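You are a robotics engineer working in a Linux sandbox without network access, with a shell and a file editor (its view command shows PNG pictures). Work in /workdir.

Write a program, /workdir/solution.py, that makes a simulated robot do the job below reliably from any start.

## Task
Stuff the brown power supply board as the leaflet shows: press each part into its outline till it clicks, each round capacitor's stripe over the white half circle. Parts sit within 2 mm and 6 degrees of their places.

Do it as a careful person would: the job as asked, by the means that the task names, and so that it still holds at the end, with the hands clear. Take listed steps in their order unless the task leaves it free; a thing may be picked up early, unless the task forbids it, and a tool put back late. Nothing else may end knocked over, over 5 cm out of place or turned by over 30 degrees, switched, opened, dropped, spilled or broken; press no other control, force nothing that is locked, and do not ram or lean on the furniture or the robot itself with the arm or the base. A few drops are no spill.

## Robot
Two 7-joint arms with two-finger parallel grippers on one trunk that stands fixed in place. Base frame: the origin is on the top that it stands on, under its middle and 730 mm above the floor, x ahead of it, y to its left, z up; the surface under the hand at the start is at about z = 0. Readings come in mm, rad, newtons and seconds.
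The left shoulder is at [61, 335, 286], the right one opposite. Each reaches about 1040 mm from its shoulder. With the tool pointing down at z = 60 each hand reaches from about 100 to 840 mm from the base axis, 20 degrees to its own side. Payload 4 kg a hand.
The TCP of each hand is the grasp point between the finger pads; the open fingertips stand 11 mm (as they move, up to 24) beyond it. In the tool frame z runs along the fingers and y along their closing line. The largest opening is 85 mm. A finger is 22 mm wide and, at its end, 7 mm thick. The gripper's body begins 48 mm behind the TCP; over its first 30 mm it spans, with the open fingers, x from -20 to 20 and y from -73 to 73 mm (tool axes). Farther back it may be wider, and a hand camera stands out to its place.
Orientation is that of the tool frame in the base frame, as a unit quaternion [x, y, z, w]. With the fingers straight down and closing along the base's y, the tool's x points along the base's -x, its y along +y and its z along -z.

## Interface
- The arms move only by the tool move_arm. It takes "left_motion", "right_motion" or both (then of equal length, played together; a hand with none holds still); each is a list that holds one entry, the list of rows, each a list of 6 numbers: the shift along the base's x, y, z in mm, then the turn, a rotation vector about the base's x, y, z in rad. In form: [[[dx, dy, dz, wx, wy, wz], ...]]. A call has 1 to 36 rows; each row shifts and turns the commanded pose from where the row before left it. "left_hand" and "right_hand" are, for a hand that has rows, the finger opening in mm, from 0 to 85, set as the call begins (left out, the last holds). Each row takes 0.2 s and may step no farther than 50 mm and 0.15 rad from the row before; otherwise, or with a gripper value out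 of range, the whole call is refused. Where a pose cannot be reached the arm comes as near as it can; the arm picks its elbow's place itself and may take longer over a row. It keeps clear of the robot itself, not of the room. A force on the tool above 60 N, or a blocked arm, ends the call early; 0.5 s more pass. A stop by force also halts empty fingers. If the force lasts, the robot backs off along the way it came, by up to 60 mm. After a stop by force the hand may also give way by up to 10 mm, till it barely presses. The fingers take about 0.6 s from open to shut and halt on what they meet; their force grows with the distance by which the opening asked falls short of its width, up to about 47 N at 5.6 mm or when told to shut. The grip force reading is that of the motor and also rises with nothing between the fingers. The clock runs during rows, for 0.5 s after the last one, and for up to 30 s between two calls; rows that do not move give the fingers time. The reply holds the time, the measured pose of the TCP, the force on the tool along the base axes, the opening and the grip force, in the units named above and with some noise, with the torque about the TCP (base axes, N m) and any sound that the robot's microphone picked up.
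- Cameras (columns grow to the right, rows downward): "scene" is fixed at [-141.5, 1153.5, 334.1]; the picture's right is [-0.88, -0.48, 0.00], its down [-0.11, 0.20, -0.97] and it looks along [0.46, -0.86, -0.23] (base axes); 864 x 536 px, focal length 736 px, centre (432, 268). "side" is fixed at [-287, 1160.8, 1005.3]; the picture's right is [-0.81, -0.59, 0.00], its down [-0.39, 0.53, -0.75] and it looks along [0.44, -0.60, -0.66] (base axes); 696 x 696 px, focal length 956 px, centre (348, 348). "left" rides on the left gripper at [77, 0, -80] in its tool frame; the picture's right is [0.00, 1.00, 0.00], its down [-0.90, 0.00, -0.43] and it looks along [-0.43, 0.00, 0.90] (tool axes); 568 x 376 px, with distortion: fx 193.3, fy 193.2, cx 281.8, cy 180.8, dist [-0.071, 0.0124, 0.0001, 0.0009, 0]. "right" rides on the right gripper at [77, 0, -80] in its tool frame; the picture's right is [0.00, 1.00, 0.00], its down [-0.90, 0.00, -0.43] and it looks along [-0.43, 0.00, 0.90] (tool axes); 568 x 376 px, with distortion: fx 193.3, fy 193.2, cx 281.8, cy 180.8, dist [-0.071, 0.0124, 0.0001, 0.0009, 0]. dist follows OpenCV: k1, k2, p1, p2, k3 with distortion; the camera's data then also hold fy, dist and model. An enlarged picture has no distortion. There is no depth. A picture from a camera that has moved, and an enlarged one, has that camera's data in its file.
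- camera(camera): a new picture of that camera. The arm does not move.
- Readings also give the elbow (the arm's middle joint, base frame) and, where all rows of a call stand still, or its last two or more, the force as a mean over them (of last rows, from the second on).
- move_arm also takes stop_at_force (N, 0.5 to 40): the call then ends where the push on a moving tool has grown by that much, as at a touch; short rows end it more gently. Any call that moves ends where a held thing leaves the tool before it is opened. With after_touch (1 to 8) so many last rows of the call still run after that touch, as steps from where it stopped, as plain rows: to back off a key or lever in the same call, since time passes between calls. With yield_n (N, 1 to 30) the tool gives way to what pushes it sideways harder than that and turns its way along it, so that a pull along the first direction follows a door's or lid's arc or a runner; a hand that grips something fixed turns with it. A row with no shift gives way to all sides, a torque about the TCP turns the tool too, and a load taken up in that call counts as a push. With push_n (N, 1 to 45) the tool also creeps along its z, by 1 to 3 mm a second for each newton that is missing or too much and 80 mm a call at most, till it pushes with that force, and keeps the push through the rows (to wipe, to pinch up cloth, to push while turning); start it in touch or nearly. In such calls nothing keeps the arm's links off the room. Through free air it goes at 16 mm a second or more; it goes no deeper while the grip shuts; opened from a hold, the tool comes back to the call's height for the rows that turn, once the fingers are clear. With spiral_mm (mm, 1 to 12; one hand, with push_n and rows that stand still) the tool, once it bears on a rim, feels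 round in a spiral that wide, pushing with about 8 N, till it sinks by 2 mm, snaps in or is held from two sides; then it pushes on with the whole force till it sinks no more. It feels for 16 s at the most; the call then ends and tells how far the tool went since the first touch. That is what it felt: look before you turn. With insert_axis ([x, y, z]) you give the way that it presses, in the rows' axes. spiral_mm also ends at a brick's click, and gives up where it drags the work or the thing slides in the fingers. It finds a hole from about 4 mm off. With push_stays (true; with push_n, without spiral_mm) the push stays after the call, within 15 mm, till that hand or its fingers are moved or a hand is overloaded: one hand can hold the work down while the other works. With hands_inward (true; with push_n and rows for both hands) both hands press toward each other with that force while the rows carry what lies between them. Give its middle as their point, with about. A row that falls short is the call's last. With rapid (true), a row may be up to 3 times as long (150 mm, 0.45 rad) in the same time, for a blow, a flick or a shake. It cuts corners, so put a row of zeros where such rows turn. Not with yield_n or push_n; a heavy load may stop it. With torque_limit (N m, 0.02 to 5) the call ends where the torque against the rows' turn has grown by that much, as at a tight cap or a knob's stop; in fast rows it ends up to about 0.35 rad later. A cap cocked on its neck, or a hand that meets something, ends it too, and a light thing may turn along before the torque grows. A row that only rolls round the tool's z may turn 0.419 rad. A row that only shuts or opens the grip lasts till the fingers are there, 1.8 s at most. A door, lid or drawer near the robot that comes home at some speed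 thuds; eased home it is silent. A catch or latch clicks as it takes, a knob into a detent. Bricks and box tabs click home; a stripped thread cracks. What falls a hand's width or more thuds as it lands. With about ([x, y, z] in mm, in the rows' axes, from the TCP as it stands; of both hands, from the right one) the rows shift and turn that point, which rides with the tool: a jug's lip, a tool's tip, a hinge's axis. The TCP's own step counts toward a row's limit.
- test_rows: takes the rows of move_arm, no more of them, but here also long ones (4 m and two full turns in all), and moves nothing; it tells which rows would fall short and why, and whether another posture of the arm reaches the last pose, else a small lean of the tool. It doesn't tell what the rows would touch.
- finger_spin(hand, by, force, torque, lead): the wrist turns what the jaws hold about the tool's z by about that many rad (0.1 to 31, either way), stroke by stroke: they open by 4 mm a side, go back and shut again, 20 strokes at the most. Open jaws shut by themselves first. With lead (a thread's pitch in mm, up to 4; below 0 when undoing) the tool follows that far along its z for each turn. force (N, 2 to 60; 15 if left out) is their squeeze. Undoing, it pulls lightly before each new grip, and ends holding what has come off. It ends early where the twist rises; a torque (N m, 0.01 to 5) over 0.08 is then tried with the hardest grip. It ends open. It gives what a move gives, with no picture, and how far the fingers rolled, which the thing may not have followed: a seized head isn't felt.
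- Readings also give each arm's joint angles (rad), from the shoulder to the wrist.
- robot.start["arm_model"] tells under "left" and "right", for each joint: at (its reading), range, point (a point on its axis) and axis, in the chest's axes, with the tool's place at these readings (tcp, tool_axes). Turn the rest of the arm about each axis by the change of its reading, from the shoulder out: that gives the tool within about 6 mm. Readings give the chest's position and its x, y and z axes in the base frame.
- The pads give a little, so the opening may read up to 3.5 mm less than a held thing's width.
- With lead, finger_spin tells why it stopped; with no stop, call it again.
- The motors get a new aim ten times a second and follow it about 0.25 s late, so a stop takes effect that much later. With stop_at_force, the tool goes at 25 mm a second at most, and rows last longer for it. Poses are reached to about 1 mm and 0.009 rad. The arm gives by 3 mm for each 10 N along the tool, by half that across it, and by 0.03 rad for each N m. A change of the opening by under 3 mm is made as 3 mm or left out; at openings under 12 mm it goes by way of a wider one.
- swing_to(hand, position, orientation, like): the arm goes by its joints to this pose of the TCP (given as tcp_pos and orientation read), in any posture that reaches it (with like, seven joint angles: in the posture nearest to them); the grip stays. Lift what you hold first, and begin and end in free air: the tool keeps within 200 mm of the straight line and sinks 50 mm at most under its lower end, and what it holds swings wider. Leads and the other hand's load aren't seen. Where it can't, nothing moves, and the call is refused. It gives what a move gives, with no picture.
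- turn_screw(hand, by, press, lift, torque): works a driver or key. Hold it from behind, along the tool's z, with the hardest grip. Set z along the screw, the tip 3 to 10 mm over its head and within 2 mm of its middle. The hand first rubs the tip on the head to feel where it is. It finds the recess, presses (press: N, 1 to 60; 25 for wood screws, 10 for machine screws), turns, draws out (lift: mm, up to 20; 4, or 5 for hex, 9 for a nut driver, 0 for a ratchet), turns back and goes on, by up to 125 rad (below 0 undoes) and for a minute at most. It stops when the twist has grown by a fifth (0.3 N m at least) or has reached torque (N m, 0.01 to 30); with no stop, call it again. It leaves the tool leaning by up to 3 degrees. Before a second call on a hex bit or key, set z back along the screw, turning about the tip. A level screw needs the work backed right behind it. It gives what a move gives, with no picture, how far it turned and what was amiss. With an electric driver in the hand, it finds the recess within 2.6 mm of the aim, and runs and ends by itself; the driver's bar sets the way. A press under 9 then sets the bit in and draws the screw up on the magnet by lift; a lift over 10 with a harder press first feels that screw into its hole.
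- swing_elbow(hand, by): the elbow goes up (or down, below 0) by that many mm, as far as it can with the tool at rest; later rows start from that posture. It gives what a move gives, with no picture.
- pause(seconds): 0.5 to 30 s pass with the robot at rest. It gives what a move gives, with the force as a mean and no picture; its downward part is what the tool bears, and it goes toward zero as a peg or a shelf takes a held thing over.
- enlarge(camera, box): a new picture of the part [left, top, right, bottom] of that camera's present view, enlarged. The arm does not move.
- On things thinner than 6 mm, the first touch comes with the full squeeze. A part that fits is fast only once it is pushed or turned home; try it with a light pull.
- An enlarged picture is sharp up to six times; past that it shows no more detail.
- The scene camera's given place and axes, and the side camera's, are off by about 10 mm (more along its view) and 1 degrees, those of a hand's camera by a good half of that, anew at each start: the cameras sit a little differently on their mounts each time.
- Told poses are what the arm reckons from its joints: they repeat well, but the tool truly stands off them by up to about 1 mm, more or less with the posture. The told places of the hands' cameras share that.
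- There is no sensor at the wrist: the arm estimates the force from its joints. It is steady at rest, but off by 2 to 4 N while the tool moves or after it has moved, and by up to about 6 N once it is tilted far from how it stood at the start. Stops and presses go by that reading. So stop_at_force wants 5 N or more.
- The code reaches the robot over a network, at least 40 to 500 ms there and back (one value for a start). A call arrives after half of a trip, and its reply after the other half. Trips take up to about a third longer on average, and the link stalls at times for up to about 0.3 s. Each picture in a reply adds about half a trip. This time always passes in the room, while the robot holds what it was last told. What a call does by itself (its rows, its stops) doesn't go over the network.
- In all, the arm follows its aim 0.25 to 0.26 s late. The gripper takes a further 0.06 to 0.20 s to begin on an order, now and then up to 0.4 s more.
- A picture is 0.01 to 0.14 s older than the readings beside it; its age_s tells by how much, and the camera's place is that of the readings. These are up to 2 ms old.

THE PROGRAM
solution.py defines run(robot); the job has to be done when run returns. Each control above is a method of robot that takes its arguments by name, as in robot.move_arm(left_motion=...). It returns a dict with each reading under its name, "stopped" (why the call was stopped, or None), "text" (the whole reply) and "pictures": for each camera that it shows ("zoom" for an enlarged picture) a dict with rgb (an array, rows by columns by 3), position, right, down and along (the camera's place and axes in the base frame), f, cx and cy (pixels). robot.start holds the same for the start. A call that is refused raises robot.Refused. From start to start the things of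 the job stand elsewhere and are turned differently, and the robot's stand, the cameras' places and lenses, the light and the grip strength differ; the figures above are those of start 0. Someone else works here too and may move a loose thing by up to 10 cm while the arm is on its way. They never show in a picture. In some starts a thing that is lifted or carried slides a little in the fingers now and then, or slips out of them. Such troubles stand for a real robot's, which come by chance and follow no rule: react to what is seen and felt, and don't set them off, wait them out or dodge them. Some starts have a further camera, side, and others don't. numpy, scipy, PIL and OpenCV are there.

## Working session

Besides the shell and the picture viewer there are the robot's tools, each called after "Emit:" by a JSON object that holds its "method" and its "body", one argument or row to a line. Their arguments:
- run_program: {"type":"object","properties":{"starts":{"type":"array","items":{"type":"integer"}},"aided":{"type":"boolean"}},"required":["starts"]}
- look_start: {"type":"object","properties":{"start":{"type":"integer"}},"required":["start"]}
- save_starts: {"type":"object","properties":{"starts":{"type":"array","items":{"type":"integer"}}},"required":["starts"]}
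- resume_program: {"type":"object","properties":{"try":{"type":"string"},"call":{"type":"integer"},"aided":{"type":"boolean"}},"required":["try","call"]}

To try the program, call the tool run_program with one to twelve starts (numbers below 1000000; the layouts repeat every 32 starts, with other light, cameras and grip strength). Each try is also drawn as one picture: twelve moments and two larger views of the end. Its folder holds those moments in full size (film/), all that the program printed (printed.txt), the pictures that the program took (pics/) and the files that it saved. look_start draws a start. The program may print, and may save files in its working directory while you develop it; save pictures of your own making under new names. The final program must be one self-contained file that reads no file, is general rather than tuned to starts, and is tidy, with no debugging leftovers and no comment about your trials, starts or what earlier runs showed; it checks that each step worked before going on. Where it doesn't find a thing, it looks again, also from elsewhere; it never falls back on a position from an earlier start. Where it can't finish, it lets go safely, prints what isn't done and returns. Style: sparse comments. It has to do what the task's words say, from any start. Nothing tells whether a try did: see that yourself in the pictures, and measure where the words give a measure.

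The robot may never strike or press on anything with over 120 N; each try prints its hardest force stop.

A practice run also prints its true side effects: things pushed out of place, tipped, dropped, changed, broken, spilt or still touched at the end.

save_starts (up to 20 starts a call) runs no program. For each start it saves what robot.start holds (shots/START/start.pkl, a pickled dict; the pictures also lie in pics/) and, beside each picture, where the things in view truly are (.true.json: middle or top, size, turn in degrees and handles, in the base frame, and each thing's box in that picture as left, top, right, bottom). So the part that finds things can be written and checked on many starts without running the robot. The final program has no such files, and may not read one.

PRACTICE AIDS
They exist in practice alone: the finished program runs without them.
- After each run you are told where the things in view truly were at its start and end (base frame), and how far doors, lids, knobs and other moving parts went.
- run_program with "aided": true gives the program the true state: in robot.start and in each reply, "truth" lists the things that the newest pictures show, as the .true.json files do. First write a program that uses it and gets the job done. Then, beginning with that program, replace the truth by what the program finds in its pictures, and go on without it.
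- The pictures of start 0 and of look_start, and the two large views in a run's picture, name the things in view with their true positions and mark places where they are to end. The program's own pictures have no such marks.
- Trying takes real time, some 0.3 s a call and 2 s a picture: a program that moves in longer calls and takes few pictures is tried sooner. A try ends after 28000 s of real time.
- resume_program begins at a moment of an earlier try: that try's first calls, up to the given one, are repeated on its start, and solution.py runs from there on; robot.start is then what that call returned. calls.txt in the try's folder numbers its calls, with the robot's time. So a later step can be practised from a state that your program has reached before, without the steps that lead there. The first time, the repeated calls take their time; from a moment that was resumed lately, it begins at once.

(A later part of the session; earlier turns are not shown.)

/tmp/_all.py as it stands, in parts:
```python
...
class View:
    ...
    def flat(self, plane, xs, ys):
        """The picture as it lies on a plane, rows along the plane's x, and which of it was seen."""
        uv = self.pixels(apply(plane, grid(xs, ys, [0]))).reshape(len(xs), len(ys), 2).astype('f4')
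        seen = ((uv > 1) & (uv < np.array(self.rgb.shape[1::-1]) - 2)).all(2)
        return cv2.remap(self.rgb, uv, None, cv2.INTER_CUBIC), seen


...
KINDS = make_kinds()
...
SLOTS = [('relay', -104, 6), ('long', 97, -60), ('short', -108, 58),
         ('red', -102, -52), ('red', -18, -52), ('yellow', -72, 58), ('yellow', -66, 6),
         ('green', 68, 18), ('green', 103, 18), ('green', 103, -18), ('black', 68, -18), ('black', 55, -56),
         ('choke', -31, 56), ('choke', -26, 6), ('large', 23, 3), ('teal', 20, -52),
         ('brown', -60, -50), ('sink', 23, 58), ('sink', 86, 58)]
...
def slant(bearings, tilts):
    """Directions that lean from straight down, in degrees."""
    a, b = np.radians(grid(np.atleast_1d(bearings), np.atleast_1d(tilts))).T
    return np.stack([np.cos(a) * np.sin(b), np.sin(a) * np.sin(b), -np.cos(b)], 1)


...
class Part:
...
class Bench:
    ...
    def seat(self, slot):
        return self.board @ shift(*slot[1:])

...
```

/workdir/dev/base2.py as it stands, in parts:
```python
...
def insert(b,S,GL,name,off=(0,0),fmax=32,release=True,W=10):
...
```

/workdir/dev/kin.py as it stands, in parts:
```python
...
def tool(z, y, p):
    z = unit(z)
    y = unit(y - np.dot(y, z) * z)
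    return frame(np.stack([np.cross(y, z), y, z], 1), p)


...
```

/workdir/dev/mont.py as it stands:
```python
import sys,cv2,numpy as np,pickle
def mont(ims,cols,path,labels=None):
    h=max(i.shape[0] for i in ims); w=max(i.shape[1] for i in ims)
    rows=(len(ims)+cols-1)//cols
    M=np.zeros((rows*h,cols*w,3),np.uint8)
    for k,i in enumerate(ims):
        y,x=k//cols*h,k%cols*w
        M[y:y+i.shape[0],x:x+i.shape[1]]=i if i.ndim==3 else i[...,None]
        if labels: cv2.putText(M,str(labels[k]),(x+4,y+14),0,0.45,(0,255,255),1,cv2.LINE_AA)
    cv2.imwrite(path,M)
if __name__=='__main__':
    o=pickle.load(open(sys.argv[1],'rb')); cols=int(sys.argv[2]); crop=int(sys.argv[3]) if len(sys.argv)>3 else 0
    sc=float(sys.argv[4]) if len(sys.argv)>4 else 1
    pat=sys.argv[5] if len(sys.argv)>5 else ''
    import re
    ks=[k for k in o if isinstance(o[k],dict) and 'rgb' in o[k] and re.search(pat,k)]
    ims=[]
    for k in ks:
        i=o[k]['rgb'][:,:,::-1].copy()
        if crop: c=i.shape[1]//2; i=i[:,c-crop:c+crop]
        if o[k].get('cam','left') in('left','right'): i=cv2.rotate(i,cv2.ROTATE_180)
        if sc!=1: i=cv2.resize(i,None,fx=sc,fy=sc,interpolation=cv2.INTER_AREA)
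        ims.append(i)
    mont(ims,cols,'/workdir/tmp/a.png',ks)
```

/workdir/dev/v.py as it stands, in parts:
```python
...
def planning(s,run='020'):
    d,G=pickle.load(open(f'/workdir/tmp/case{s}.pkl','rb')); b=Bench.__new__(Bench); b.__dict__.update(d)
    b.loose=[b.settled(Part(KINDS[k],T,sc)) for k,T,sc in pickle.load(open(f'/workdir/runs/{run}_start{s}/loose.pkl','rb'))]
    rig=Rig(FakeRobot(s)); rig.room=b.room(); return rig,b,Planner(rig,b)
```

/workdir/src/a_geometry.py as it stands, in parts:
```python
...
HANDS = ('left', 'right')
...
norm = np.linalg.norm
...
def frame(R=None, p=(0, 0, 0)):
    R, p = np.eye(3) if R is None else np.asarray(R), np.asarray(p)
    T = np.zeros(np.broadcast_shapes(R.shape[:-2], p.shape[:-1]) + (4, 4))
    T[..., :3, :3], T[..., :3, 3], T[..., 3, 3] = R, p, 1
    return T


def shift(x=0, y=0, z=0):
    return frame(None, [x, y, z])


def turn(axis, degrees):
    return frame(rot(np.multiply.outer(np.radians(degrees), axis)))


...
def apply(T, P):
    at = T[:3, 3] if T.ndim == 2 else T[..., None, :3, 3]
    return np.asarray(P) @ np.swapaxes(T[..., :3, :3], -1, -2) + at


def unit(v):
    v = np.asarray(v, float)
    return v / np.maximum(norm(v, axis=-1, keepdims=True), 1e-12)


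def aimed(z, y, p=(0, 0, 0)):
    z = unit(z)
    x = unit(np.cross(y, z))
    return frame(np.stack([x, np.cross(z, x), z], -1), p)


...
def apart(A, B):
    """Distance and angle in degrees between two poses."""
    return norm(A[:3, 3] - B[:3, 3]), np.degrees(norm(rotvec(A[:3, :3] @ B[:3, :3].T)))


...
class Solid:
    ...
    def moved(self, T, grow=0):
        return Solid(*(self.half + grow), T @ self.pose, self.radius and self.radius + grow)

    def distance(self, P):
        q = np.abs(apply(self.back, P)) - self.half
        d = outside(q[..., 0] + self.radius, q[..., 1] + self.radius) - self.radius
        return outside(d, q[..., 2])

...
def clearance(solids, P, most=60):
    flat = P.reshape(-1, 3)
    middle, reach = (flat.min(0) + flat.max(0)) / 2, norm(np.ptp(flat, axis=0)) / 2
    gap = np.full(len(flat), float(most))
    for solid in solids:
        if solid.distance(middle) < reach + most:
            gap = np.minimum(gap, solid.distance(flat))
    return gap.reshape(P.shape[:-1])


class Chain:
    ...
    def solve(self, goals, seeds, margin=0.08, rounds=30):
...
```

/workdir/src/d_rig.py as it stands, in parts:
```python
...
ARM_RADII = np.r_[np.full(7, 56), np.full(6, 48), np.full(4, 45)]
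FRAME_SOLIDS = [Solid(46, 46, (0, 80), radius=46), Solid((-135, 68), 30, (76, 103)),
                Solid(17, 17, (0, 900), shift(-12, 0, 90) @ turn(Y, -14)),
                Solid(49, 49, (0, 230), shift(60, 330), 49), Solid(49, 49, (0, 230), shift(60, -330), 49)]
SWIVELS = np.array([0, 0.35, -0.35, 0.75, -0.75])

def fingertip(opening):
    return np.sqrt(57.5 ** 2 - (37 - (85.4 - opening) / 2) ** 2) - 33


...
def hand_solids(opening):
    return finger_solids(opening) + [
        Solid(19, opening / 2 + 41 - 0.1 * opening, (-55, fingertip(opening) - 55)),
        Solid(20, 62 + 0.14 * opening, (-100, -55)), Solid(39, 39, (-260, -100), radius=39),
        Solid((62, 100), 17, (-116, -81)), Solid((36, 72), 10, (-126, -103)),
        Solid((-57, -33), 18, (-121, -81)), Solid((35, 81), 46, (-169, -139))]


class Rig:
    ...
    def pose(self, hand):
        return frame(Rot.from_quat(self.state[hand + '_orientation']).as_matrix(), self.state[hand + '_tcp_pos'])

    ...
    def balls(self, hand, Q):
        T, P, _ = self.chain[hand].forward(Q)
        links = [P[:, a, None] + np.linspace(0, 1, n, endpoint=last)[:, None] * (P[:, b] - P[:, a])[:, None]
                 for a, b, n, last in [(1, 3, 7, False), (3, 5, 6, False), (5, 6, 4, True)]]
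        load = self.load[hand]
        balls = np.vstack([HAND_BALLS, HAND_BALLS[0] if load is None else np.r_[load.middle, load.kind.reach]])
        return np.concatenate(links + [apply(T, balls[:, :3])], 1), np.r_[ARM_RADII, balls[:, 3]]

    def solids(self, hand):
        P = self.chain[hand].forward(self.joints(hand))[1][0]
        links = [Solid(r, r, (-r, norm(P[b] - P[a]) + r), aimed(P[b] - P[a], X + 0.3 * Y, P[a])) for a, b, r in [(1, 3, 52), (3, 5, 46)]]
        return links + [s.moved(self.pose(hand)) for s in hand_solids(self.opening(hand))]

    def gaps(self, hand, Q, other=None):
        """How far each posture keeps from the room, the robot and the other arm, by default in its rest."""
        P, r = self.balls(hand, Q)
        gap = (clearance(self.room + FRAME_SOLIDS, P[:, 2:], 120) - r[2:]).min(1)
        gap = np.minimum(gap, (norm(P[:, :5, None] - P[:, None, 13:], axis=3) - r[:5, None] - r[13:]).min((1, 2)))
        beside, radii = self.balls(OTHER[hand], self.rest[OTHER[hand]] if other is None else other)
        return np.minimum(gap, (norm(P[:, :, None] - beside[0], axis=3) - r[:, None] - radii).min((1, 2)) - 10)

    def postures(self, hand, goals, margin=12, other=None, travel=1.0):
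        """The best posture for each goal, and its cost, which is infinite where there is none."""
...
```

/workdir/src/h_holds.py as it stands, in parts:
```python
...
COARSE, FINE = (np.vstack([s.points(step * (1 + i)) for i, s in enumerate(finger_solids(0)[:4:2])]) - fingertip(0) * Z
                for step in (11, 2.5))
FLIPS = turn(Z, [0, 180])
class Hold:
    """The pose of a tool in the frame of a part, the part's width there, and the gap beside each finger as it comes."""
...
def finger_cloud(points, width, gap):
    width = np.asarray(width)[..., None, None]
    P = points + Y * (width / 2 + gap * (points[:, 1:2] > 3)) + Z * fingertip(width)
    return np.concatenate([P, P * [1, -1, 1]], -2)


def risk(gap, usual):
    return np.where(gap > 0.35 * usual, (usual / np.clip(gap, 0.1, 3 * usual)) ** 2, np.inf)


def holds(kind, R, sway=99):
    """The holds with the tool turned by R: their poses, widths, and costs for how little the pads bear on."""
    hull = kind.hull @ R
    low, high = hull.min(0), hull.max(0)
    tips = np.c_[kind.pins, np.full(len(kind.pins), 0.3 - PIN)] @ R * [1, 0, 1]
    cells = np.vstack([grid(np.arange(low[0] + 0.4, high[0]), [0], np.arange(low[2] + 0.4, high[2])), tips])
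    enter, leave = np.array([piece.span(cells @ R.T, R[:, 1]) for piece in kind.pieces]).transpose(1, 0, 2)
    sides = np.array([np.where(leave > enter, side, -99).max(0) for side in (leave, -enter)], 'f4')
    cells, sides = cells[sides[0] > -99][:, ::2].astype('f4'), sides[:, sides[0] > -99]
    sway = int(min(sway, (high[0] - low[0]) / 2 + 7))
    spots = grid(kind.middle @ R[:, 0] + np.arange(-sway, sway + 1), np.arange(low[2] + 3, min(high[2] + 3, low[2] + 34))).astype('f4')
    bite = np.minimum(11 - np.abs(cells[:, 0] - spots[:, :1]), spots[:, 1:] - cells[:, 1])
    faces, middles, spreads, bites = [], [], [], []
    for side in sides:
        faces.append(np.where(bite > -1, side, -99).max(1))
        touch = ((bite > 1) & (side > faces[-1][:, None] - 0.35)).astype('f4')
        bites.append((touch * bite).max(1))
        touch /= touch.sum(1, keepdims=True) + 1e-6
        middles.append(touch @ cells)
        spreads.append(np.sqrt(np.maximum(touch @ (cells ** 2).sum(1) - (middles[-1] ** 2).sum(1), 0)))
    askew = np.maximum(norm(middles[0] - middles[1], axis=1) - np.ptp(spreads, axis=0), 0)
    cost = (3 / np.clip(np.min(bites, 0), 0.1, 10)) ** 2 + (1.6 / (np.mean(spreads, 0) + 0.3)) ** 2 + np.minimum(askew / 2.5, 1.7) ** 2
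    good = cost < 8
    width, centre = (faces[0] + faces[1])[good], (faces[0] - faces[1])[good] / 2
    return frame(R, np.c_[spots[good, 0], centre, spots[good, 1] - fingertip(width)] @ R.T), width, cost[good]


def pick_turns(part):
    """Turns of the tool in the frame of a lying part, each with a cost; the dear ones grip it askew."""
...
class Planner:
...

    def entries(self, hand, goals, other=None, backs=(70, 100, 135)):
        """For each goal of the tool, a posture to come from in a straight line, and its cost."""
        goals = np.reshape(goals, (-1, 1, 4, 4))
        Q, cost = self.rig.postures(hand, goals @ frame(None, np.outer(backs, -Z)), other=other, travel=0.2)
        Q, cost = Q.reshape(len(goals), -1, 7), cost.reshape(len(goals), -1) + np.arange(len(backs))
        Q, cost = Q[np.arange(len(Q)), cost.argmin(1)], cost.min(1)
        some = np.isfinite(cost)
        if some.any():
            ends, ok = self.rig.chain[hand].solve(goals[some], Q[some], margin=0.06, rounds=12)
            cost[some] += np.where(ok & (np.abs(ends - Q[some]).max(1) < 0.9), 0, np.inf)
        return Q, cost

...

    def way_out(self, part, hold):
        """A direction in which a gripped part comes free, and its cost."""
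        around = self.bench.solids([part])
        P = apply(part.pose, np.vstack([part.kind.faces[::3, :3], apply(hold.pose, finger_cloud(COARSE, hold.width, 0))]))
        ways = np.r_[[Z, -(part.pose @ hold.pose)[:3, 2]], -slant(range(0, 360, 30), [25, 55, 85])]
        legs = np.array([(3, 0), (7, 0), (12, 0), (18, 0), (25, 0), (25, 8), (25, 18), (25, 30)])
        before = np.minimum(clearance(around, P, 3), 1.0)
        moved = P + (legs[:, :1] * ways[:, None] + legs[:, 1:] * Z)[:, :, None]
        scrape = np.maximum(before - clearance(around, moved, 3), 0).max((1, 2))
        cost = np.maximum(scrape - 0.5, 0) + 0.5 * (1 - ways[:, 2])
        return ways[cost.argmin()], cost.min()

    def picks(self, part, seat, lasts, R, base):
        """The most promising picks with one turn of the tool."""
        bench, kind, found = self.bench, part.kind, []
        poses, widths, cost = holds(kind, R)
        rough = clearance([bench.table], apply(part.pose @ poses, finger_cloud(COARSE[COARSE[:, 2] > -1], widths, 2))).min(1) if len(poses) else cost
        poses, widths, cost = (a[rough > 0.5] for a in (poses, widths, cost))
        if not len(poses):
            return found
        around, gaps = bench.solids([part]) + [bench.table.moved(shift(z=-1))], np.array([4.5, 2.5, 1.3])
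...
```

```bash
cd /workdir && python3 - <<'E'
p='src/d_rig.py'; s=open(p).read()
s=s.replace("SWIVELS = ","KEEP_OFF = FRAME_SOLIDS + [FRAME_SOLIDS[2].moved(np.eye(4), 26)]\nSWIVELS = ",1)
s=s.replace('''    def gaps(self, hand, Q, other=None):
        """How far each posture keeps from the room, the robot and the other arm, by default in its rest."""
        P, r = self.balls(hand, Q)
        gap = (clearance(self.room + FRAME_SOLIDS, P[:, 2:], 120) - r[2:]).min(1)
''','''    def gaps(self, hand, Q, other=None, at_work=False):
        """How far each posture keeps from the room, the robot and the other arm, by default in its rest."""
        P, r = self.balls(hand, Q)
        count = len(ARM_RADII) if at_work else None
        gap = np.minimum((clearance(self.room + KEEP_OFF, P[:, 2:count], 120) - r[2:count]).min(1),
                         (clearance(FRAME_SOLIDS, P[:, 13:], 120) - r[13:]).min(1))
''')
open(p,'w').write(s)

p='src/h_holds.py'; s=open(p).read()
s=s.replace('''"""The holds with the tool turned by R: their poses, widths, and costs for how little the pads bear on."""''','''"""The holds with the tool turned by R: their poses, widths, costs for how little the pads bear on, and where they bear."""''')
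s=s.replace("""    return frame(R, np.c_[spots[good, 0], centre, spots[good, 1] - fingertip(width)] @ R.T), width, cost[good]
""","""    poses = frame(R, np.c_[spots[good, 0], centre, spots[good, 1] - fingertip(width)] @ R.T)
    return poses, width, cost[good], np.insert(np.mean(middles, 0)[good], 1, centre, 1) @ R.T
""")
a=s.index("    def entries(");b=s.index("    def way_out(")
s=s[:a]+'''    def entries(self, hand, goals, way=None, backs=(70, 100, 135), beyond=3):
        """For each goal of the tool, a posture to come from along the tool or another way, and its cost."""
        rig, goals = self.rig, np.reshape(goals, (-1, 1, 4, 4))
        way = goals[..., :3, 2] if way is None else way
        Q, cost = rig.postures(hand, frame(None, -np.array(backs)[:, None] * way) @ goals, travel=0.2)
        Q, cost = Q.reshape(len(goals), -1, 7), cost.reshape(len(goals), -1) + np.arange(len(backs))
        Q, cost = Q[np.arange(len(Q)), cost.argmin(1)], cost.min(1)
        some = np.isfinite(cost)
        if some.any():
            ends, ok = rig.chain[hand].solve((frame(None, beyond * way) @ goals)[some], Q[some], rounds=12)
            ok &= (np.abs(ends - Q[some]).max(1) < 0.9) & (rig.gaps(hand, ends, at_work=True) > 5)
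            cost[some] += np.where(ok, 8 * np.maximum(0.8 - ends[:, 3], 0), np.inf)
        return Q, cost

    def last_holds(self, kind, seat):
        """Holds from above with which a hand can press a part home, the cheapest first. Near its base an arm has to lean the tool."""
        around = [s for p in self.bench.seated for s in p.solids] + [self.bench.fixture[0].moved(shift(z=1.5))]
        leans, found = np.array([0, 9, -9, 17, -17, 25, -25]), []
        turns = (turn(Z, range(0, 360, 30 if kind.round else 90)) @ turn(X, 180))[:, None] @ turn(Y, leans)
        for hand in HANDS:
            efforts = self.entries(hand, seat @ shift(z=kind.high[2] / 2) @ turns @ shift(z=-23), -Z, (100, 140), 14)[1]
            for options, costs in zip(turns, 0.06 * efforts.reshape(len(turns), -1) + (leans / 22) ** 2):
                if np.isinf(costs.min()):
                    continue
                poses, widths, cost, bearing = holds(kind, options[costs.argmin(), :3, :3], sway=7)
                gap = clearance(around, apply(seat @ poses, finger_cloud(COARSE, widths, 2.5)), 12).min(1)
                cost = cost + costs.min() + risk(gap, 2.2) + (norm(bearing[:, :2] - kind.middle[:2], axis=1) / 4) ** 2
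                cost = cost + (((kind.middle - poses[:, :3, 3]) * poses[:, :3, 0]).sum(1) / 14) ** 2
                height = (poses[:, :3, 3] * poses[:, :3, 2]).sum(1) + fingertip(widths)
                height = height / poses[:, 2, 2]
                best = {round(height[i]): i for i in np.argsort(-cost) if np.isfinite(cost[i])}
                found += [Hold(flip @ poses[i], widths[i], cost[i], hand=hand, seat=seat @ flip, height=height[i])
                          for i in best.values() for flip in FLIPS[:2 - kind.keyed]]
        return sorted(found, key=lambda h: h.cost)

    def takings(self, first, lasts):
        """The best of the last holds that keep clear of the giving hand's hold, each with its cost and the postures to meet in."""
        giver = [s.moved(first.pose) for opening in (first.width, first.width + 9) for s in hand_solids(opening)]
        lasts, found = [h for h in lasts if h.hand != first.hand], []
        if lasts:
            poses, widths, cost = (np.array([getattr(h, key) for h in lasts]) for key in ('pose', 'width', 'cost'))
            cost = cost + risk(clearance(giver[:6], apply(poses, finger_cloud(COARSE, widths, 4)), 12).min(1), 1.0)
            for i in np.argsort(cost)[:min(12, np.isfinite(cost).sum())]:
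                fingers, body = lasts[i].gaps(giver)
                found.append((lasts[i].cost + risk(fingers, 1.0) + risk(body, 4), lasts[i]))
        return sorted([f for f in found if np.isfinite(f[0])], key=lambda f: f[0])

    def meeting(self, first, last):
        """Where one hand can offer a part to the other one: the giver's posture, or None."""
        rig, side = self.rig, 1 if last.hand == 'right' else -1
        ways = slant(side * np.array([50, 90, 130]), [25, 45, 65, 90])
        turns = (aimed(ways, X + 0.1 * Z)[:, None] @ turn(Z, range(0, 360, 20)) @ frame(last.pose[:3, :3].T)).reshape(-1, 4, 4)
        giving, taking = turns[:, :3, :3] @ first.pose[:3, 2], turns[:, :3, :3] @ last.pose[:3, 2]
        cost = 2 * norm(unit(taking - giving) - side * Y, axis=1) + 2 * np.maximum(giving[:, 2] + 0.5, 0)
        turns, cost = turns[np.argsort(cost)[:30]], np.sort(cost)[:30]
        for place in [(320, -10, 165), (340, 0, 240), (400, -60, 300)]:
            poses = shift(*place) @ turns
            giver, giving = rig.postures(first.hand, poses @ first.pose, margin=18, travel=0.2)
            taker, taking = self.entries(last.hand, poses @ last.pose, backs=(75,))
            for i in np.argsort(cost + giving + taking)[:6]:
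                if np.isfinite(giving[i] + taking[i]) and rig.gaps(last.hand, taker[i], giver[i])[0] > 3:
                    return giver[i]
        return None

'''+s[b:]
a=s.index("    def picks(")
s=s[:a]+'''    def picks(self, part, lasts, R, base):
        """The most promising picks with one turn of the tool."""
        bench, found = self.bench, []
        poses, widths, cost, _ = holds(part.kind, R)
        above = apply(part.pose @ poses, finger_cloud(COARSE[COARSE[:, 2] > -1], widths, 2))[..., 2].min(1) > 0.5
        poses, widths, cost = poses[above], widths[above], cost[above]
        around, gaps = bench.solids([part]) + [bench.table.moved(shift(z=-1))], np.array([4.5, 2.5, 1.3])
        room = np.array([risk(clearance(around, apply(part.pose @ poses, finger_cloud(COARSE, widths, g)), 5).min(1), 1.4) for g in gaps])
        choice = (room + (1.3 / gaps[:, None]) ** 2).argmin(0)
        room = room[choice, np.arange(len(poses))]
        cost = cost + base + room + (1.3 / gaps[choice]) ** 2
        if not np.isfinite(cost).any():
            return found
        top = apply(poses, finger_cloud(COARSE[COARSE[:, 2] > -15], widths, 0))[..., 2].max(1)
        for hand in HANDS:
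            onward = {'move': 0 * top + 3.5 + 3 * part.moves}
            if base < 2:
                onward['give'] = np.min([h.cost + risk(h.height - top, 1.0) for h in lasts if h.hand != hand] + [top + np.inf], 0)
            for flip, effort in zip(FLIPS, self.entries(hand, part.pose @ poses[cost.argmin()] @ FLIPS)[1]):
                for aim, more in onward.items():
                    total = cost + more + 0.06 * effort
                    best = np.argsort(total)[:np.isfinite(total).sum()]
                    best = best[np.sort(np.unique(top[best].round(), return_index=True)[1])][:3]
                    found += [Hold(poses[i] @ flip, widths[i], total[i], gaps[choice[i]], hand=hand, aim=aim, room=room[i], onward=more[i])
                              for i in best]
        return found

    def complete(self, part, pick, lasts, limit):
        """Checks a pick closely and adds what that shows to its cost, as long as this keeps under a limit."""
        goal = part.pose @ pick.pose
        fingers, body = pick.gaps(self.bench.solids([part]) + [self.bench.table.moved(shift(z=-1))], part.pose)
        pick.cost += risk(fingers, 1.4) - pick.room + risk(body, 3)
        pick.cost += sum(4 for hand, T in part.tried if hand == pick.hand and max(apart(T, goal)) < 12)
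        if pick.cost < limit:
            (pick.entry,), (effort,) = self.entries(pick.hand, goal)
            pick.out, scrape = self.way_out(part, pick)
            pick.cost += scrape + 0.01 * effort
        if pick.cost < limit and pick.aim == 'give':
            rest, pick.cost = pick.cost - pick.onward, np.inf
            for cost, last in self.takings(pick, lasts)[:4]:
                if rest + cost < limit and self.meeting(pick, last) is not None:
                    pick.cost = rest + cost
                    break

    def plan(self, part, lasts):
        """The best way to pick a part up: to seat it, to give it to the other hand or to move it. None if there is none."""
        best, limit, turns = None, 40, pick_turns(part)
        found = [Hold(h.pose, h.width, h.cost, gap, hand=h.hand, aim='seat', room=-(1.3 / gap) ** 2, seat=h.seat)
                 for h in lasts if part.pose[2, :3] @ h.pose[:3, 2] < -0.7 for gap in (4.5, 2.5)]
        for low, high, enough in [(0, 0.1, 3.2), (0.1, 4.9, 8), (4.9, 99, 99)]:
            found += [p for base, R in turns if low <= base + 1e-6 < high for p in self.picks(part, lasts, R, base)]
            for pick in sorted(found, key=lambda p: p.cost)[:250]:
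                if pick.cost < limit:
                    self.complete(part, pick, lasts, limit)
                if pick.cost < limit:
                    best, limit = pick, pick.cost - 0.15
            found = []
            if best and best.cost < enough + 1.5 * (best.aim == 'move'):
                break
        return best
'''
open(p,'w').write(s)
p='src/a_geometry.py'; s=open(p).read()
s=s.replace("""    middle, reach = (flat.min(0) + flat.max(0)) / 2, norm(np.ptp(flat, axis=0)) / 2
    gap = np.full(len(flat), float(most))
    for solid in solids:
        if solid.distance(middle) < reach + most:
            gap = np.minimum(gap, solid.distance(flat))
""","""    low, high, gap = flat.min(0, initial=1e4), flat.max(0, initial=-1e4), np.full(len(flat), float(most))
    for solid in solids:
        if solid.distance((low + high) / 2) < norm(high - low) / 2 + most:
            gap = np.minimum(gap, solid.distance(flat))
""")
open(p,'w').write(s)
E
cat > tmp/p.py <<'E'
exec(open('/workdir/dev/v.py').read())
for s in map(int,sys.argv[1:]):
    rig,b,pl=planning(s)
    for slot in SLOTS:
        k=KINDS[slot[0]]; seat=b.seat(slot); t=time.process_time(); rig.room=b.room()
        lasts=pl.last_holds(k,seat); t1=time.process_time()-t
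        ps=[p for p in b.loose if p.kind is k]
        if ps:
            p=ps[0]; k0=pl.plan(p,lasts); b.loose.remove(p)
            msg='NONE'
            if k0:
                W=p.pose@k0.pose; msg='%s %s cost %.1f w %.0f gap %.1f tilt %.0f close %s tip %s %s'%(k0.hand,k0.aim,k0.cost,k0.width,k0.gap,np.degrees(np.arccos(-W[2,2])),'XYZ'[np.abs(k0.pose[:3,1]).argmax()]+'?'*int(np.abs(k0.pose[:3,1]).max()<.999 and not k.round),apply(k0.pose,fingertip(k0.width)*Z).round(0),k0.out.round(1) if k0.out[2]<.99 else '')
                if k0.aim=='give':
                    c,l=pl.takings(k0,lasts)[0]; msg+=' | last %.1f w %.0f h %.0f lean %.0f'%(c,l.width,l.height,np.degrees(np.arccos(-l.pose[2,2])))
            print(s,slot[0],p.middle.round(0),msg,'best last %s'%[round(min([float(h.cost) for h in lasts if h.hand==hh]+[99]),1) for hh in HANDS],'%.1f+%.1fs'%(t1,time.process_time()-t-t1),flush=True)
        b.seated.append(Part(k,seat))
E
export OMP_NUM_THREADS=1 OPENBLAS_NUM_THREADS=1; python3 tmp/p.py 0 2 4 5 6 > tmp/o1.txt & python3 tmp/p.py 7 8 9 11 12 > tmp/o2.txt; wait; cat tmp/o1.txt tmp/o2.txt > tmp/o.txt; grep "^5 " tmp/o.txt; echo; grep -oE "(left|right) (give|move|seat)|NONE" tmp/o.txt | sort | uniq -c; grep NONE tmp/o.txt; awk '{for(i=1;i<NF;i++) if($i=="cost" && $(i+1)>3.5+1.6*($(i-1)=="move")) print}' tmp/o.txt
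```

```text
5 relay [429. 475.   8.] left move cost 4.1 w 19 gap 4.5 tilt 1 close X tip [-0. -2.  1.]  best last [0.4, 99] 0.1+0.1s
5 long [259. 767.   5.] left give cost 2.0 w 30 gap 4.5 tilt 1 close X tip [-0.  2. -6.]  | last 0.8 w 10 h 6 lean 0 best last [1.7, 0.6] 0.1+0.2s
5 short [ 98. 132.   5.] right give cost 2.3 w 14 gap 4.5 tilt 1 close X tip [-0. -2. -6.]  | last 1.1 w 10 h 7 lean 0 best last [0.6, 99] 0.1+0.2s
5 red [573. 653.   6.] left move cost 4.2 w 23 gap 4.5 tilt 0 close X tip [-0. -3. 13.]  best last [0.3, 99] 0.1+0.1s
5 red [114. 493.   6.] left move cost 5.1 w 23 gap 4.5 tilt 30 close X tip [-0.  1. 17.]  best last [0.6, 1.2] 0.1+0.3s
5 yellow [464. 361.   7.] left move cost 4.0 w 26 gap 4.5 tilt 2 close X tip [-0. -3. 10.]  best last [0.3, 99] 0.1+0.1s
5 yellow [591. 595.   6.] left move cost 6.4 w 20 gap 4.5 tilt 15 close Z tip [-4. -0. 10.]  best last [0.3, 99] 0.1+0.5s
5 green [367. 741.   8.] left give cost 1.8 w 16 gap 4.5 tilt 0 close Y tip [ 4. -3.  0.]  | last 0.9 w 16 h 15 lean 9 best last [0.3, 0.5] 0.3+1.5s
5 green [148. 555.   8.] left give cost 2.1 w 16 gap 4.5 tilt 15 close Y tip [-3. -0.  2.]  | last 0.8 w 16 h 13 lean 0 best last [0.3, 0.4] 0.5+1.2s
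5 green [420. -54.  11.] left give cost 3.8 w 16 gap 4.5 tilt 21 close Y tip [-3.  0.  8.]  | last 1.9 w 16 h 21 lean 0 best last [0.5, 0.3] 0.6+3.3s
5 black [418. 262.   6.] left give cost 2.4 w 13 gap 4.5 tilt 0 close Y tip [-4.  0. -3.]  | last 1.2 w 13 h 12 lean 9 best last [0.7, 0.7] 0.6+2.1s
5 black [161. 367.   6.] right give cost 4.3 w 13 gap 4.5 tilt 30 close Y tip [ 1. -0. -6.]  | last 2.3 w 13 h 12 lean 25 best last [0.7, 0.7] 0.5+2.1s
5 choke [474. 307.   9.] left move cost 4.1 w 25 gap 4.5 tilt 1 close X tip [-0. -6. 13.]  best last [0.4, 2.3] 0.1+0.3s
5 choke [518. 732.   9.] left give cost 4.0 w 22 gap 4.5 tilt 2 close X tip [-0.  4. -6.]  | last 2.4 w 18 h 8 lean 25 best last [0.4, 2.2] 0.1+0.6s
5 large [313. 189.  19.] left seat cost 0.6 w 29 gap 4.5 tilt 0 close Y tip [-0. -0.  9.]  best last [0.3, 0.9] 0.2+0.4s
5 teal [182. 313.   9.] right move cost 5.3 w 21 gap 4.5 tilt 45 close X tip [-0.  2.  5.]  best last [1.2, 0.9] 0.2+1.2s
5 brown [156.  49.  12.] right give cost 1.2 w 25 gap 4.5 tilt 0 close Y tip [-9.  1.  7.]  | last 0.6 w 25 h 21 lean 0 best last [0.3, 99] 0.4+2.9s
5 sink [162. 126.   8.] right give cost 1.3 w 40 gap 4.5 tilt 0 close X tip [-0. -2.  7.]  | last 0.8 w 40 h 21 lean 0 best last [0.5, 1.3] 0.2+0.3s
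5 sink [194. 443.   7.] right move cost 4.8 w 40 gap 4.5 tilt 15 close X tip [-0.  1. 29.]  best last [0.5, 0.8] 0.2+2.9s

     93 left give
     29 left move
      5 left seat
     48 right give
      9 right move
      5 right seat
0 black [660. -79.   6.] right give cost 4.3 w 13 gap 2.5 tilt 15 close Y tip [-1. -1. -3.]  | last 1.2 w 13 h 12 lean 9 best last [0.7, 0.4] 0.5+1.1s
0 brown [426. 247.  13.] left move cost 6.1 w 40 gap 4.5 tilt 6 close Z tip [ 2. -0. 20.]  best last [0.5, 0.5] 0.7+2.6s
2 black [ 147. -290.    6.] left move cost 7.9 w 20 gap 4.5 tilt 30 close Z tip [ 7.  9. 10.]  best last [0.5, 0.5] 0.6+0.9s
4 relay [373. 575.   8.] left move cost 6.7 w 20 gap 4.5 tilt 1 close Z tip [1. 1. 6.]  best last [0.7, 0.6] 0.1+0.7s
4 black [333. 111.   6.] left move cost 8.0 w 20 gap 2.5 tilt 5 close Z tip [ 1. -9. 10.]  best last [0.7, 0.4] 0.6+1.1s
5 yellow [591. 595.   6.] left move cost 6.4 w 20 gap 4.5 tilt 15 close Z tip [-4. -0. 10.]  best last [0.3, 99] 0.1+0.5s
5 green [420. -54.  11.] left give cost 3.8 w 16 gap 4.5 tilt 21 close Y tip [-3.  0.  8.]  | last 1.9 w 16 h 21 lean 0 best last [0.5, 0.3] 0.6+3.3s
5 black [161. 367.   6.] right give cost 4.3 w 13 gap 4.5 tilt 30 close Y tip [ 1. -0. -6.]  | last 2.3 w 13 h 12 lean 25 best last [0.7, 0.7] 0.5+2.1s
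5 choke [518. 732.   9.] left give cost 4.0 w 22 gap 4.5 tilt 2 close X tip [-0.  4. -6.]  | last 2.4 w 18 h 8 lean 25 best last [0.4, 2.2] 0.1+0.6s
5 teal [182. 313.   9.] right move cost 5.3 w 21 gap 4.5 tilt 45 close X tip [-0.  2.  5.]  best last [1.2, 0.9] 0.2+1.2s
6 green [154. 368.   8.] left move cost 5.6 w 16 gap 4.5 tilt 45 close Y tip [2. 0. 7.]  best last [0.3, 0.3] 0.7+3.0s
7 choke [346. 748.   9.] left give cost 4.1 w 22 gap 4.5 tilt 2 close X tip [-0.  4. -6.]  | last 2.5 w 18 h 8 lean 25 best last [0.4, 2.2] 0.1+0.7s
7 large [167. 300.  19.] left give cost 4.0 w 28 gap 4.5 tilt 45 close Y tip [-12.  -0.   6.]  | last 1.6 w 29 h 19 lean 17 best last [0.3, 0.9] 0.2+24.0s
8 yellow [590. 562.   7.] left give cost 5.8 w 26 gap 4.5 tilt 45 close X tip [-0.  3.  4.]  | last 1.2 w 12 h 10 lean 17 best last [0.3, 1.0] 0.1+1.0s
8 green [279. 627.   8.] left give cost 4.0 w 16 gap 2.5 tilt 21 close Y tip [ 0. -0.  4.]  | last 1.9 w 16 h 20 lean nan best last [0.3, 0.3] 0.7+2.4s
8 choke [233. 453.  14.] right move cost 12.2 w 25 gap 4.5 tilt 30 close X? tip [-2.  2. 19.] [-0.8 -0.   0.6] best last [0.4, 0.7] 0.2+4.5s
9 short [ 208. -189.    5.] left give cost 4.1 w 14 gap 4.5 tilt 2 close X tip [-0.  2. -6.]  | last 2.9 w 10 h 8 lean 25 best last [0.7, 2.6] 0.1+0.7s
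9 green [305. 170.   8.] right move cost 6.5 w 30 gap 4.5 tilt 0 close Z tip [-7.  5. 11.]  best last [0.3, 0.3] 0.5+1.0s
11 relay [203. 611.   8.] left move cost 6.0 w 19 gap 1.3 tilt 1 close X tip [-0.  1. -5.]  best last [0.4, 99] 0.1+0.5s
11 long [632. 603.   5.] left move cost 6.5 w 12 gap 4.5 tilt 15 close Z tip [-4.  1.  6.]  best last [1.7, 0.6] 0.1+0.5s
11 yellow [212. 415.   7.] left move cost 7.5 w 20 gap 4.5 tilt 30 close Z tip [16. -5. 10.]  best last [0.3, 99] 0.1+0.6s
11 black [257. 271.   6.] right move cost 7.3 w 20 gap 4.5 tilt 5 close Z tip [ 1. -9. 10.]  best last [0.7, 0.7] 0.6+0.8s
11 choke [448. 475.   9.] left give cost 4.1 w 22 gap 4.5 tilt 2 close X tip [-0.  4. -6.]  | last 2.5 w 18 h 8 lean 25 best last [0.4, 2.3] 0.1+1.0s
11 choke [162. 724.   9.] left give cost 4.0 w 22 gap 4.5 tilt 2 close X tip [-0.  4. -6.]  | last 2.4 w 18 h 8 lean 25 best last [0.4, 2.2] 0.1+0.6s
12 green [165. 234.   8.] right move cost 6.5 w 26 gap 4.5 tilt 5 close Z tip [ 1. -7. 13.]  best last [0.3, 0.3] 0.5+1.2s
12 teal [383. 142.  10.] left give cost 4.1 w 18 gap 2.5 tilt 15 close X tip [-0. 12.  7.]  | last 0.9 w 8 h 15 lean 0 best last [1.9, 0.6] 0.2+0.9s/workdir/tmp/p.py:14: RuntimeWarning: invalid value encountered in arccos
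  c,l=pl.takings(k0,lasts)[0]; msg+=' | last %.1f w %.0f h %.0f lean %.0f'%(c,l.width,l.height,np.degrees(np.arccos(-l.pose[2,2])))
```

```bash
cd /workdir && ls -la src dev tmp | head -120 && wc -l src/*.py && cat build.sh dev/hooks.py dev/run_census.py
```

```text
dev:
total 100
drwxr-xr-x 2 agent agent 4096 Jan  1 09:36 .
drwxr-xr-x 9 agent agent 4096 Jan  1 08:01 ..
-rw-r--r-- 1 agent agent 2432 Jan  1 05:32 base0.py
-rw-r--r-- 1 agent agent 4196 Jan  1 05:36 base1.py
-rw-r--r-- 1 agent agent 2678 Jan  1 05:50 base2.py
-rw-r--r-- 1 agent agent  657 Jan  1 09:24 detect.py
-rw-r--r-- 1 agent agent 1077 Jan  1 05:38 holes0.py
-rw-r--r-- 1 agent agent 6460 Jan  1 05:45 holes1.py
-rw-r--r-- 1 agent agent  451 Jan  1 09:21 hooks.py
-rw-r--r-- 1 agent agent 2839 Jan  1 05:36 kin.py
-rw-r--r-- 1 agent agent 1156 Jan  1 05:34 mont.py
-rw-r--r-- 1 agent agent  717 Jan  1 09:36 run_census.py
-rw-r--r-- 1 agent agent 1635 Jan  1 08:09 run_models.py
-rw-r--r-- 1 agent agent 1823 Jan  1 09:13 run_survey.py
-rw-r--r-- 1 agent agent 1567 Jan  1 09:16 run_t.py
-rw-r--r-- 1 agent agent  940 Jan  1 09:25 showdet.py
-rw-r--r-- 1 agent agent  908 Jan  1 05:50 t1.py
-rw-r--r-- 1 agent agent  847 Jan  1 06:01 t2.py
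-rw-r--r-- 1 agent agent 1019 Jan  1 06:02 t3.py
-rw-r--r-- 1 agent agent 3682 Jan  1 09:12 tune.py
-rw-r--r-- 1 agent agent 1742 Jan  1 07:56 u.py
-rw-r--r-- 1 agent agent 6359 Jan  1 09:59 v.py

src:
total 108
drwxr-xr-x 2 agent agent  4096 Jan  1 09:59 .
drwxr-xr-x 9 agent agent  4096 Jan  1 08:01 ..
-rw-r--r-- 1 agent agent  8008 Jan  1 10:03 a_geometry.py
-rw-r--r-- 1 agent agent  1017 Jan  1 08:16 b_view.py
-rw-r--r-- 1 agent agent 12894 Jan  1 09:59 c_parts.py
-rw-r--r-- 1 agent agent  9974 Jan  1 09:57 c_zfit.py
-rw-r--r-- 1 agent agent 13090 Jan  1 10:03 d_rig.py
-rw-r--r-- 1 agent agent  6790 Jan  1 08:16 e_board.py
-rw-r--r-- 1 agent agent 11002 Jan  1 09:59 f_bench.py
-rw-r--r-- 1 agent agent  6916 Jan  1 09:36 g_scout.py
-rw-r--r-- 1 agent agent 13719 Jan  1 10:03 h_holds.py

tmp:
total 555988
drwxr-xr-x 2 agent agent     4096 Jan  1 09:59 .
drwxr-xr-x 9 agent agent     4096 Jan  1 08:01 ..
-rw-r--r-- 1 agent agent  4631866 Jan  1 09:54 a.png
-rw-r--r-- 1 agent agent  3876400 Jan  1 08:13 b.png
-rw-r--r-- 1 agent agent  1530168 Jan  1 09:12 brown.png
-rw-r--r-- 1 agent agent   669565 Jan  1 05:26 c.png
-rw-r--r-- 1 agent agent      625 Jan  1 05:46 cal0.pkl
-rw-r--r-- 1 agent agent 52727193 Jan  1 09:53 case0.pkl
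-rw-r--r-- 1 agent agent 60067205 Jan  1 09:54 case11.pkl
-rw-r--r-- 1 agent agent 54729205 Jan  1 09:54 case12.pkl
-rw-r--r-- 1 agent agent 55396493 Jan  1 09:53 case2.pkl
-rw-r--r-- 1 agent agent 53394470 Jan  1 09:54 case4.pkl
-rw-r--r-- 1 agent agent 59400314 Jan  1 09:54 case5.pkl
-rw-r--r-- 1 agent agent 57398498 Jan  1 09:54 case6.pkl
-rw-r--r-- 1 agent agent 52059905 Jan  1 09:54 case7.pkl
-rw-r--r-- 1 agent agent 57398500 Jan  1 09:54 case8.pkl
-rw-r--r-- 1 agent agent 47388619 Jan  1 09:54 case9.pkl
-rw-r--r-- 1 agent agent    65060 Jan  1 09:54 cases.pkl
-rw-r--r-- 1 agent agent     2308 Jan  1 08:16 fit0.pkl
-rw-r--r-- 1 agent agent      928 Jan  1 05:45 holes.npy
-rw-r--r-- 1 agent agent  2162649 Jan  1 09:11 large.png
-rw-r--r-- 1 agent agent     3495 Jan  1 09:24 loose0.pkl
-rw-r--r-- 1 agent agent     3495 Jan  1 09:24 loose1.pkl
-rw-r--r-- 1 agent agent     3306 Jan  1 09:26 loose11.pkl
-rw-r--r-- 1 agent agent     3490 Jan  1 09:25 loose12.pkl
-rw-r--r-- 1 agent agent     3495 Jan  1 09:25 loose2.pkl
-rw-r--r-- 1 agent agent     3678 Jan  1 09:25 loose3.pkl
-rw-r--r-- 1 agent agent     3312 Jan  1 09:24 loose4.pkl
-rw-r--r-- 1 agent agent     3307 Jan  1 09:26 loose5.pkl
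-rw-r--r-- 1 agent agent      234 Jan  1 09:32 m.py
-rw-r--r-- 1 agent agent  3090243 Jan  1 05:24 m0.png
-rw-r--r-- 1 agent agent  3148215 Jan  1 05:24 m1.png
-rw-r--r-- 1 agent agent      567 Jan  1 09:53 mk.py
-rw-r--r-- 1 agent agent    26927 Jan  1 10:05 o.txt
-rw-r--r-- 1 agent agent    13453 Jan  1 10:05 o1.txt
-rw-r--r-- 1 agent agent    13474 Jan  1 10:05 o2.txt
-rw-r--r-- 1 agent agent     1212 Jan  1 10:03 p.py
-rw-r--r-- 1 agent agent      306 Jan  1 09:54 show.py
-rw-r--r-- 1 agent agent      966 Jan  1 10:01 t.py
  199 src/a_geometry.py
   25 src/b_view.py
  224 src/c_parts.py
  171 src/c_zfit.py
  250 src/d_rig.py
  131 src/e_board.py
  179 src/f_bench.py
  136 src/g_scout.py
  217 src/h_holds.py
 1532 total
#!/bin/sh
cd /workdir; cat src/[a-z]_*.py dev/hooks.py $1 > solution.py; python3 -c "import ast;ast.parse(open('solution.py').read())"


import time as _time, pickle as _pickle
_LOG = open('log.txt', 'w')
_VIEWS = []
_TAG = ['']
np.set_printoptions(suppress=True, precision=2, linewidth=200)


def debug(*a):
    print(*a, file=_LOG, flush=True)


def record(view, reply):
    d = dict(view.__dict__); d['raw'] = [(s.half, s.pose, s.radius) for s in d.pop('solids')]; d['truth'] = reply.get('truth'); d['tag'] = _TAG[0]
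    with open('views.pkl', 'ab') as f:
        _pickle.dump(d, f)


def run(robot):
    rig = Rig(robot)
    rig.room = [Solid(3000, 3000, (-100, 60)), Solid((0, 400), 2000, (0, 320), shift(450) @ turn(Y, 31)), Solid((680, 900), 2000, (0, 2000))]
    t = _time.process_time()
    _TAG[0] = 'cal'
    board = calibrate(rig, find_board(rig))
    _pickle.dump(dict(mount=rig.mount, board=board), open('cal.pkl', 'wb'))
    bench = Bench(board)
    scout = Scout(rig, bench)
    scout.follow(scout.first_survey())
    _pickle.dump([(p.kind.label, p.pose, p.score) for p in bench.loose], open('loose.pkl', 'wb'))
    import resource
    debug('lacking', scout.lacking(), len(bench.loose), 'cpu', _time.process_time() - t, 'time', rig.state['time'], resource.getrusage(0).ru_maxrss / 1e3)
```

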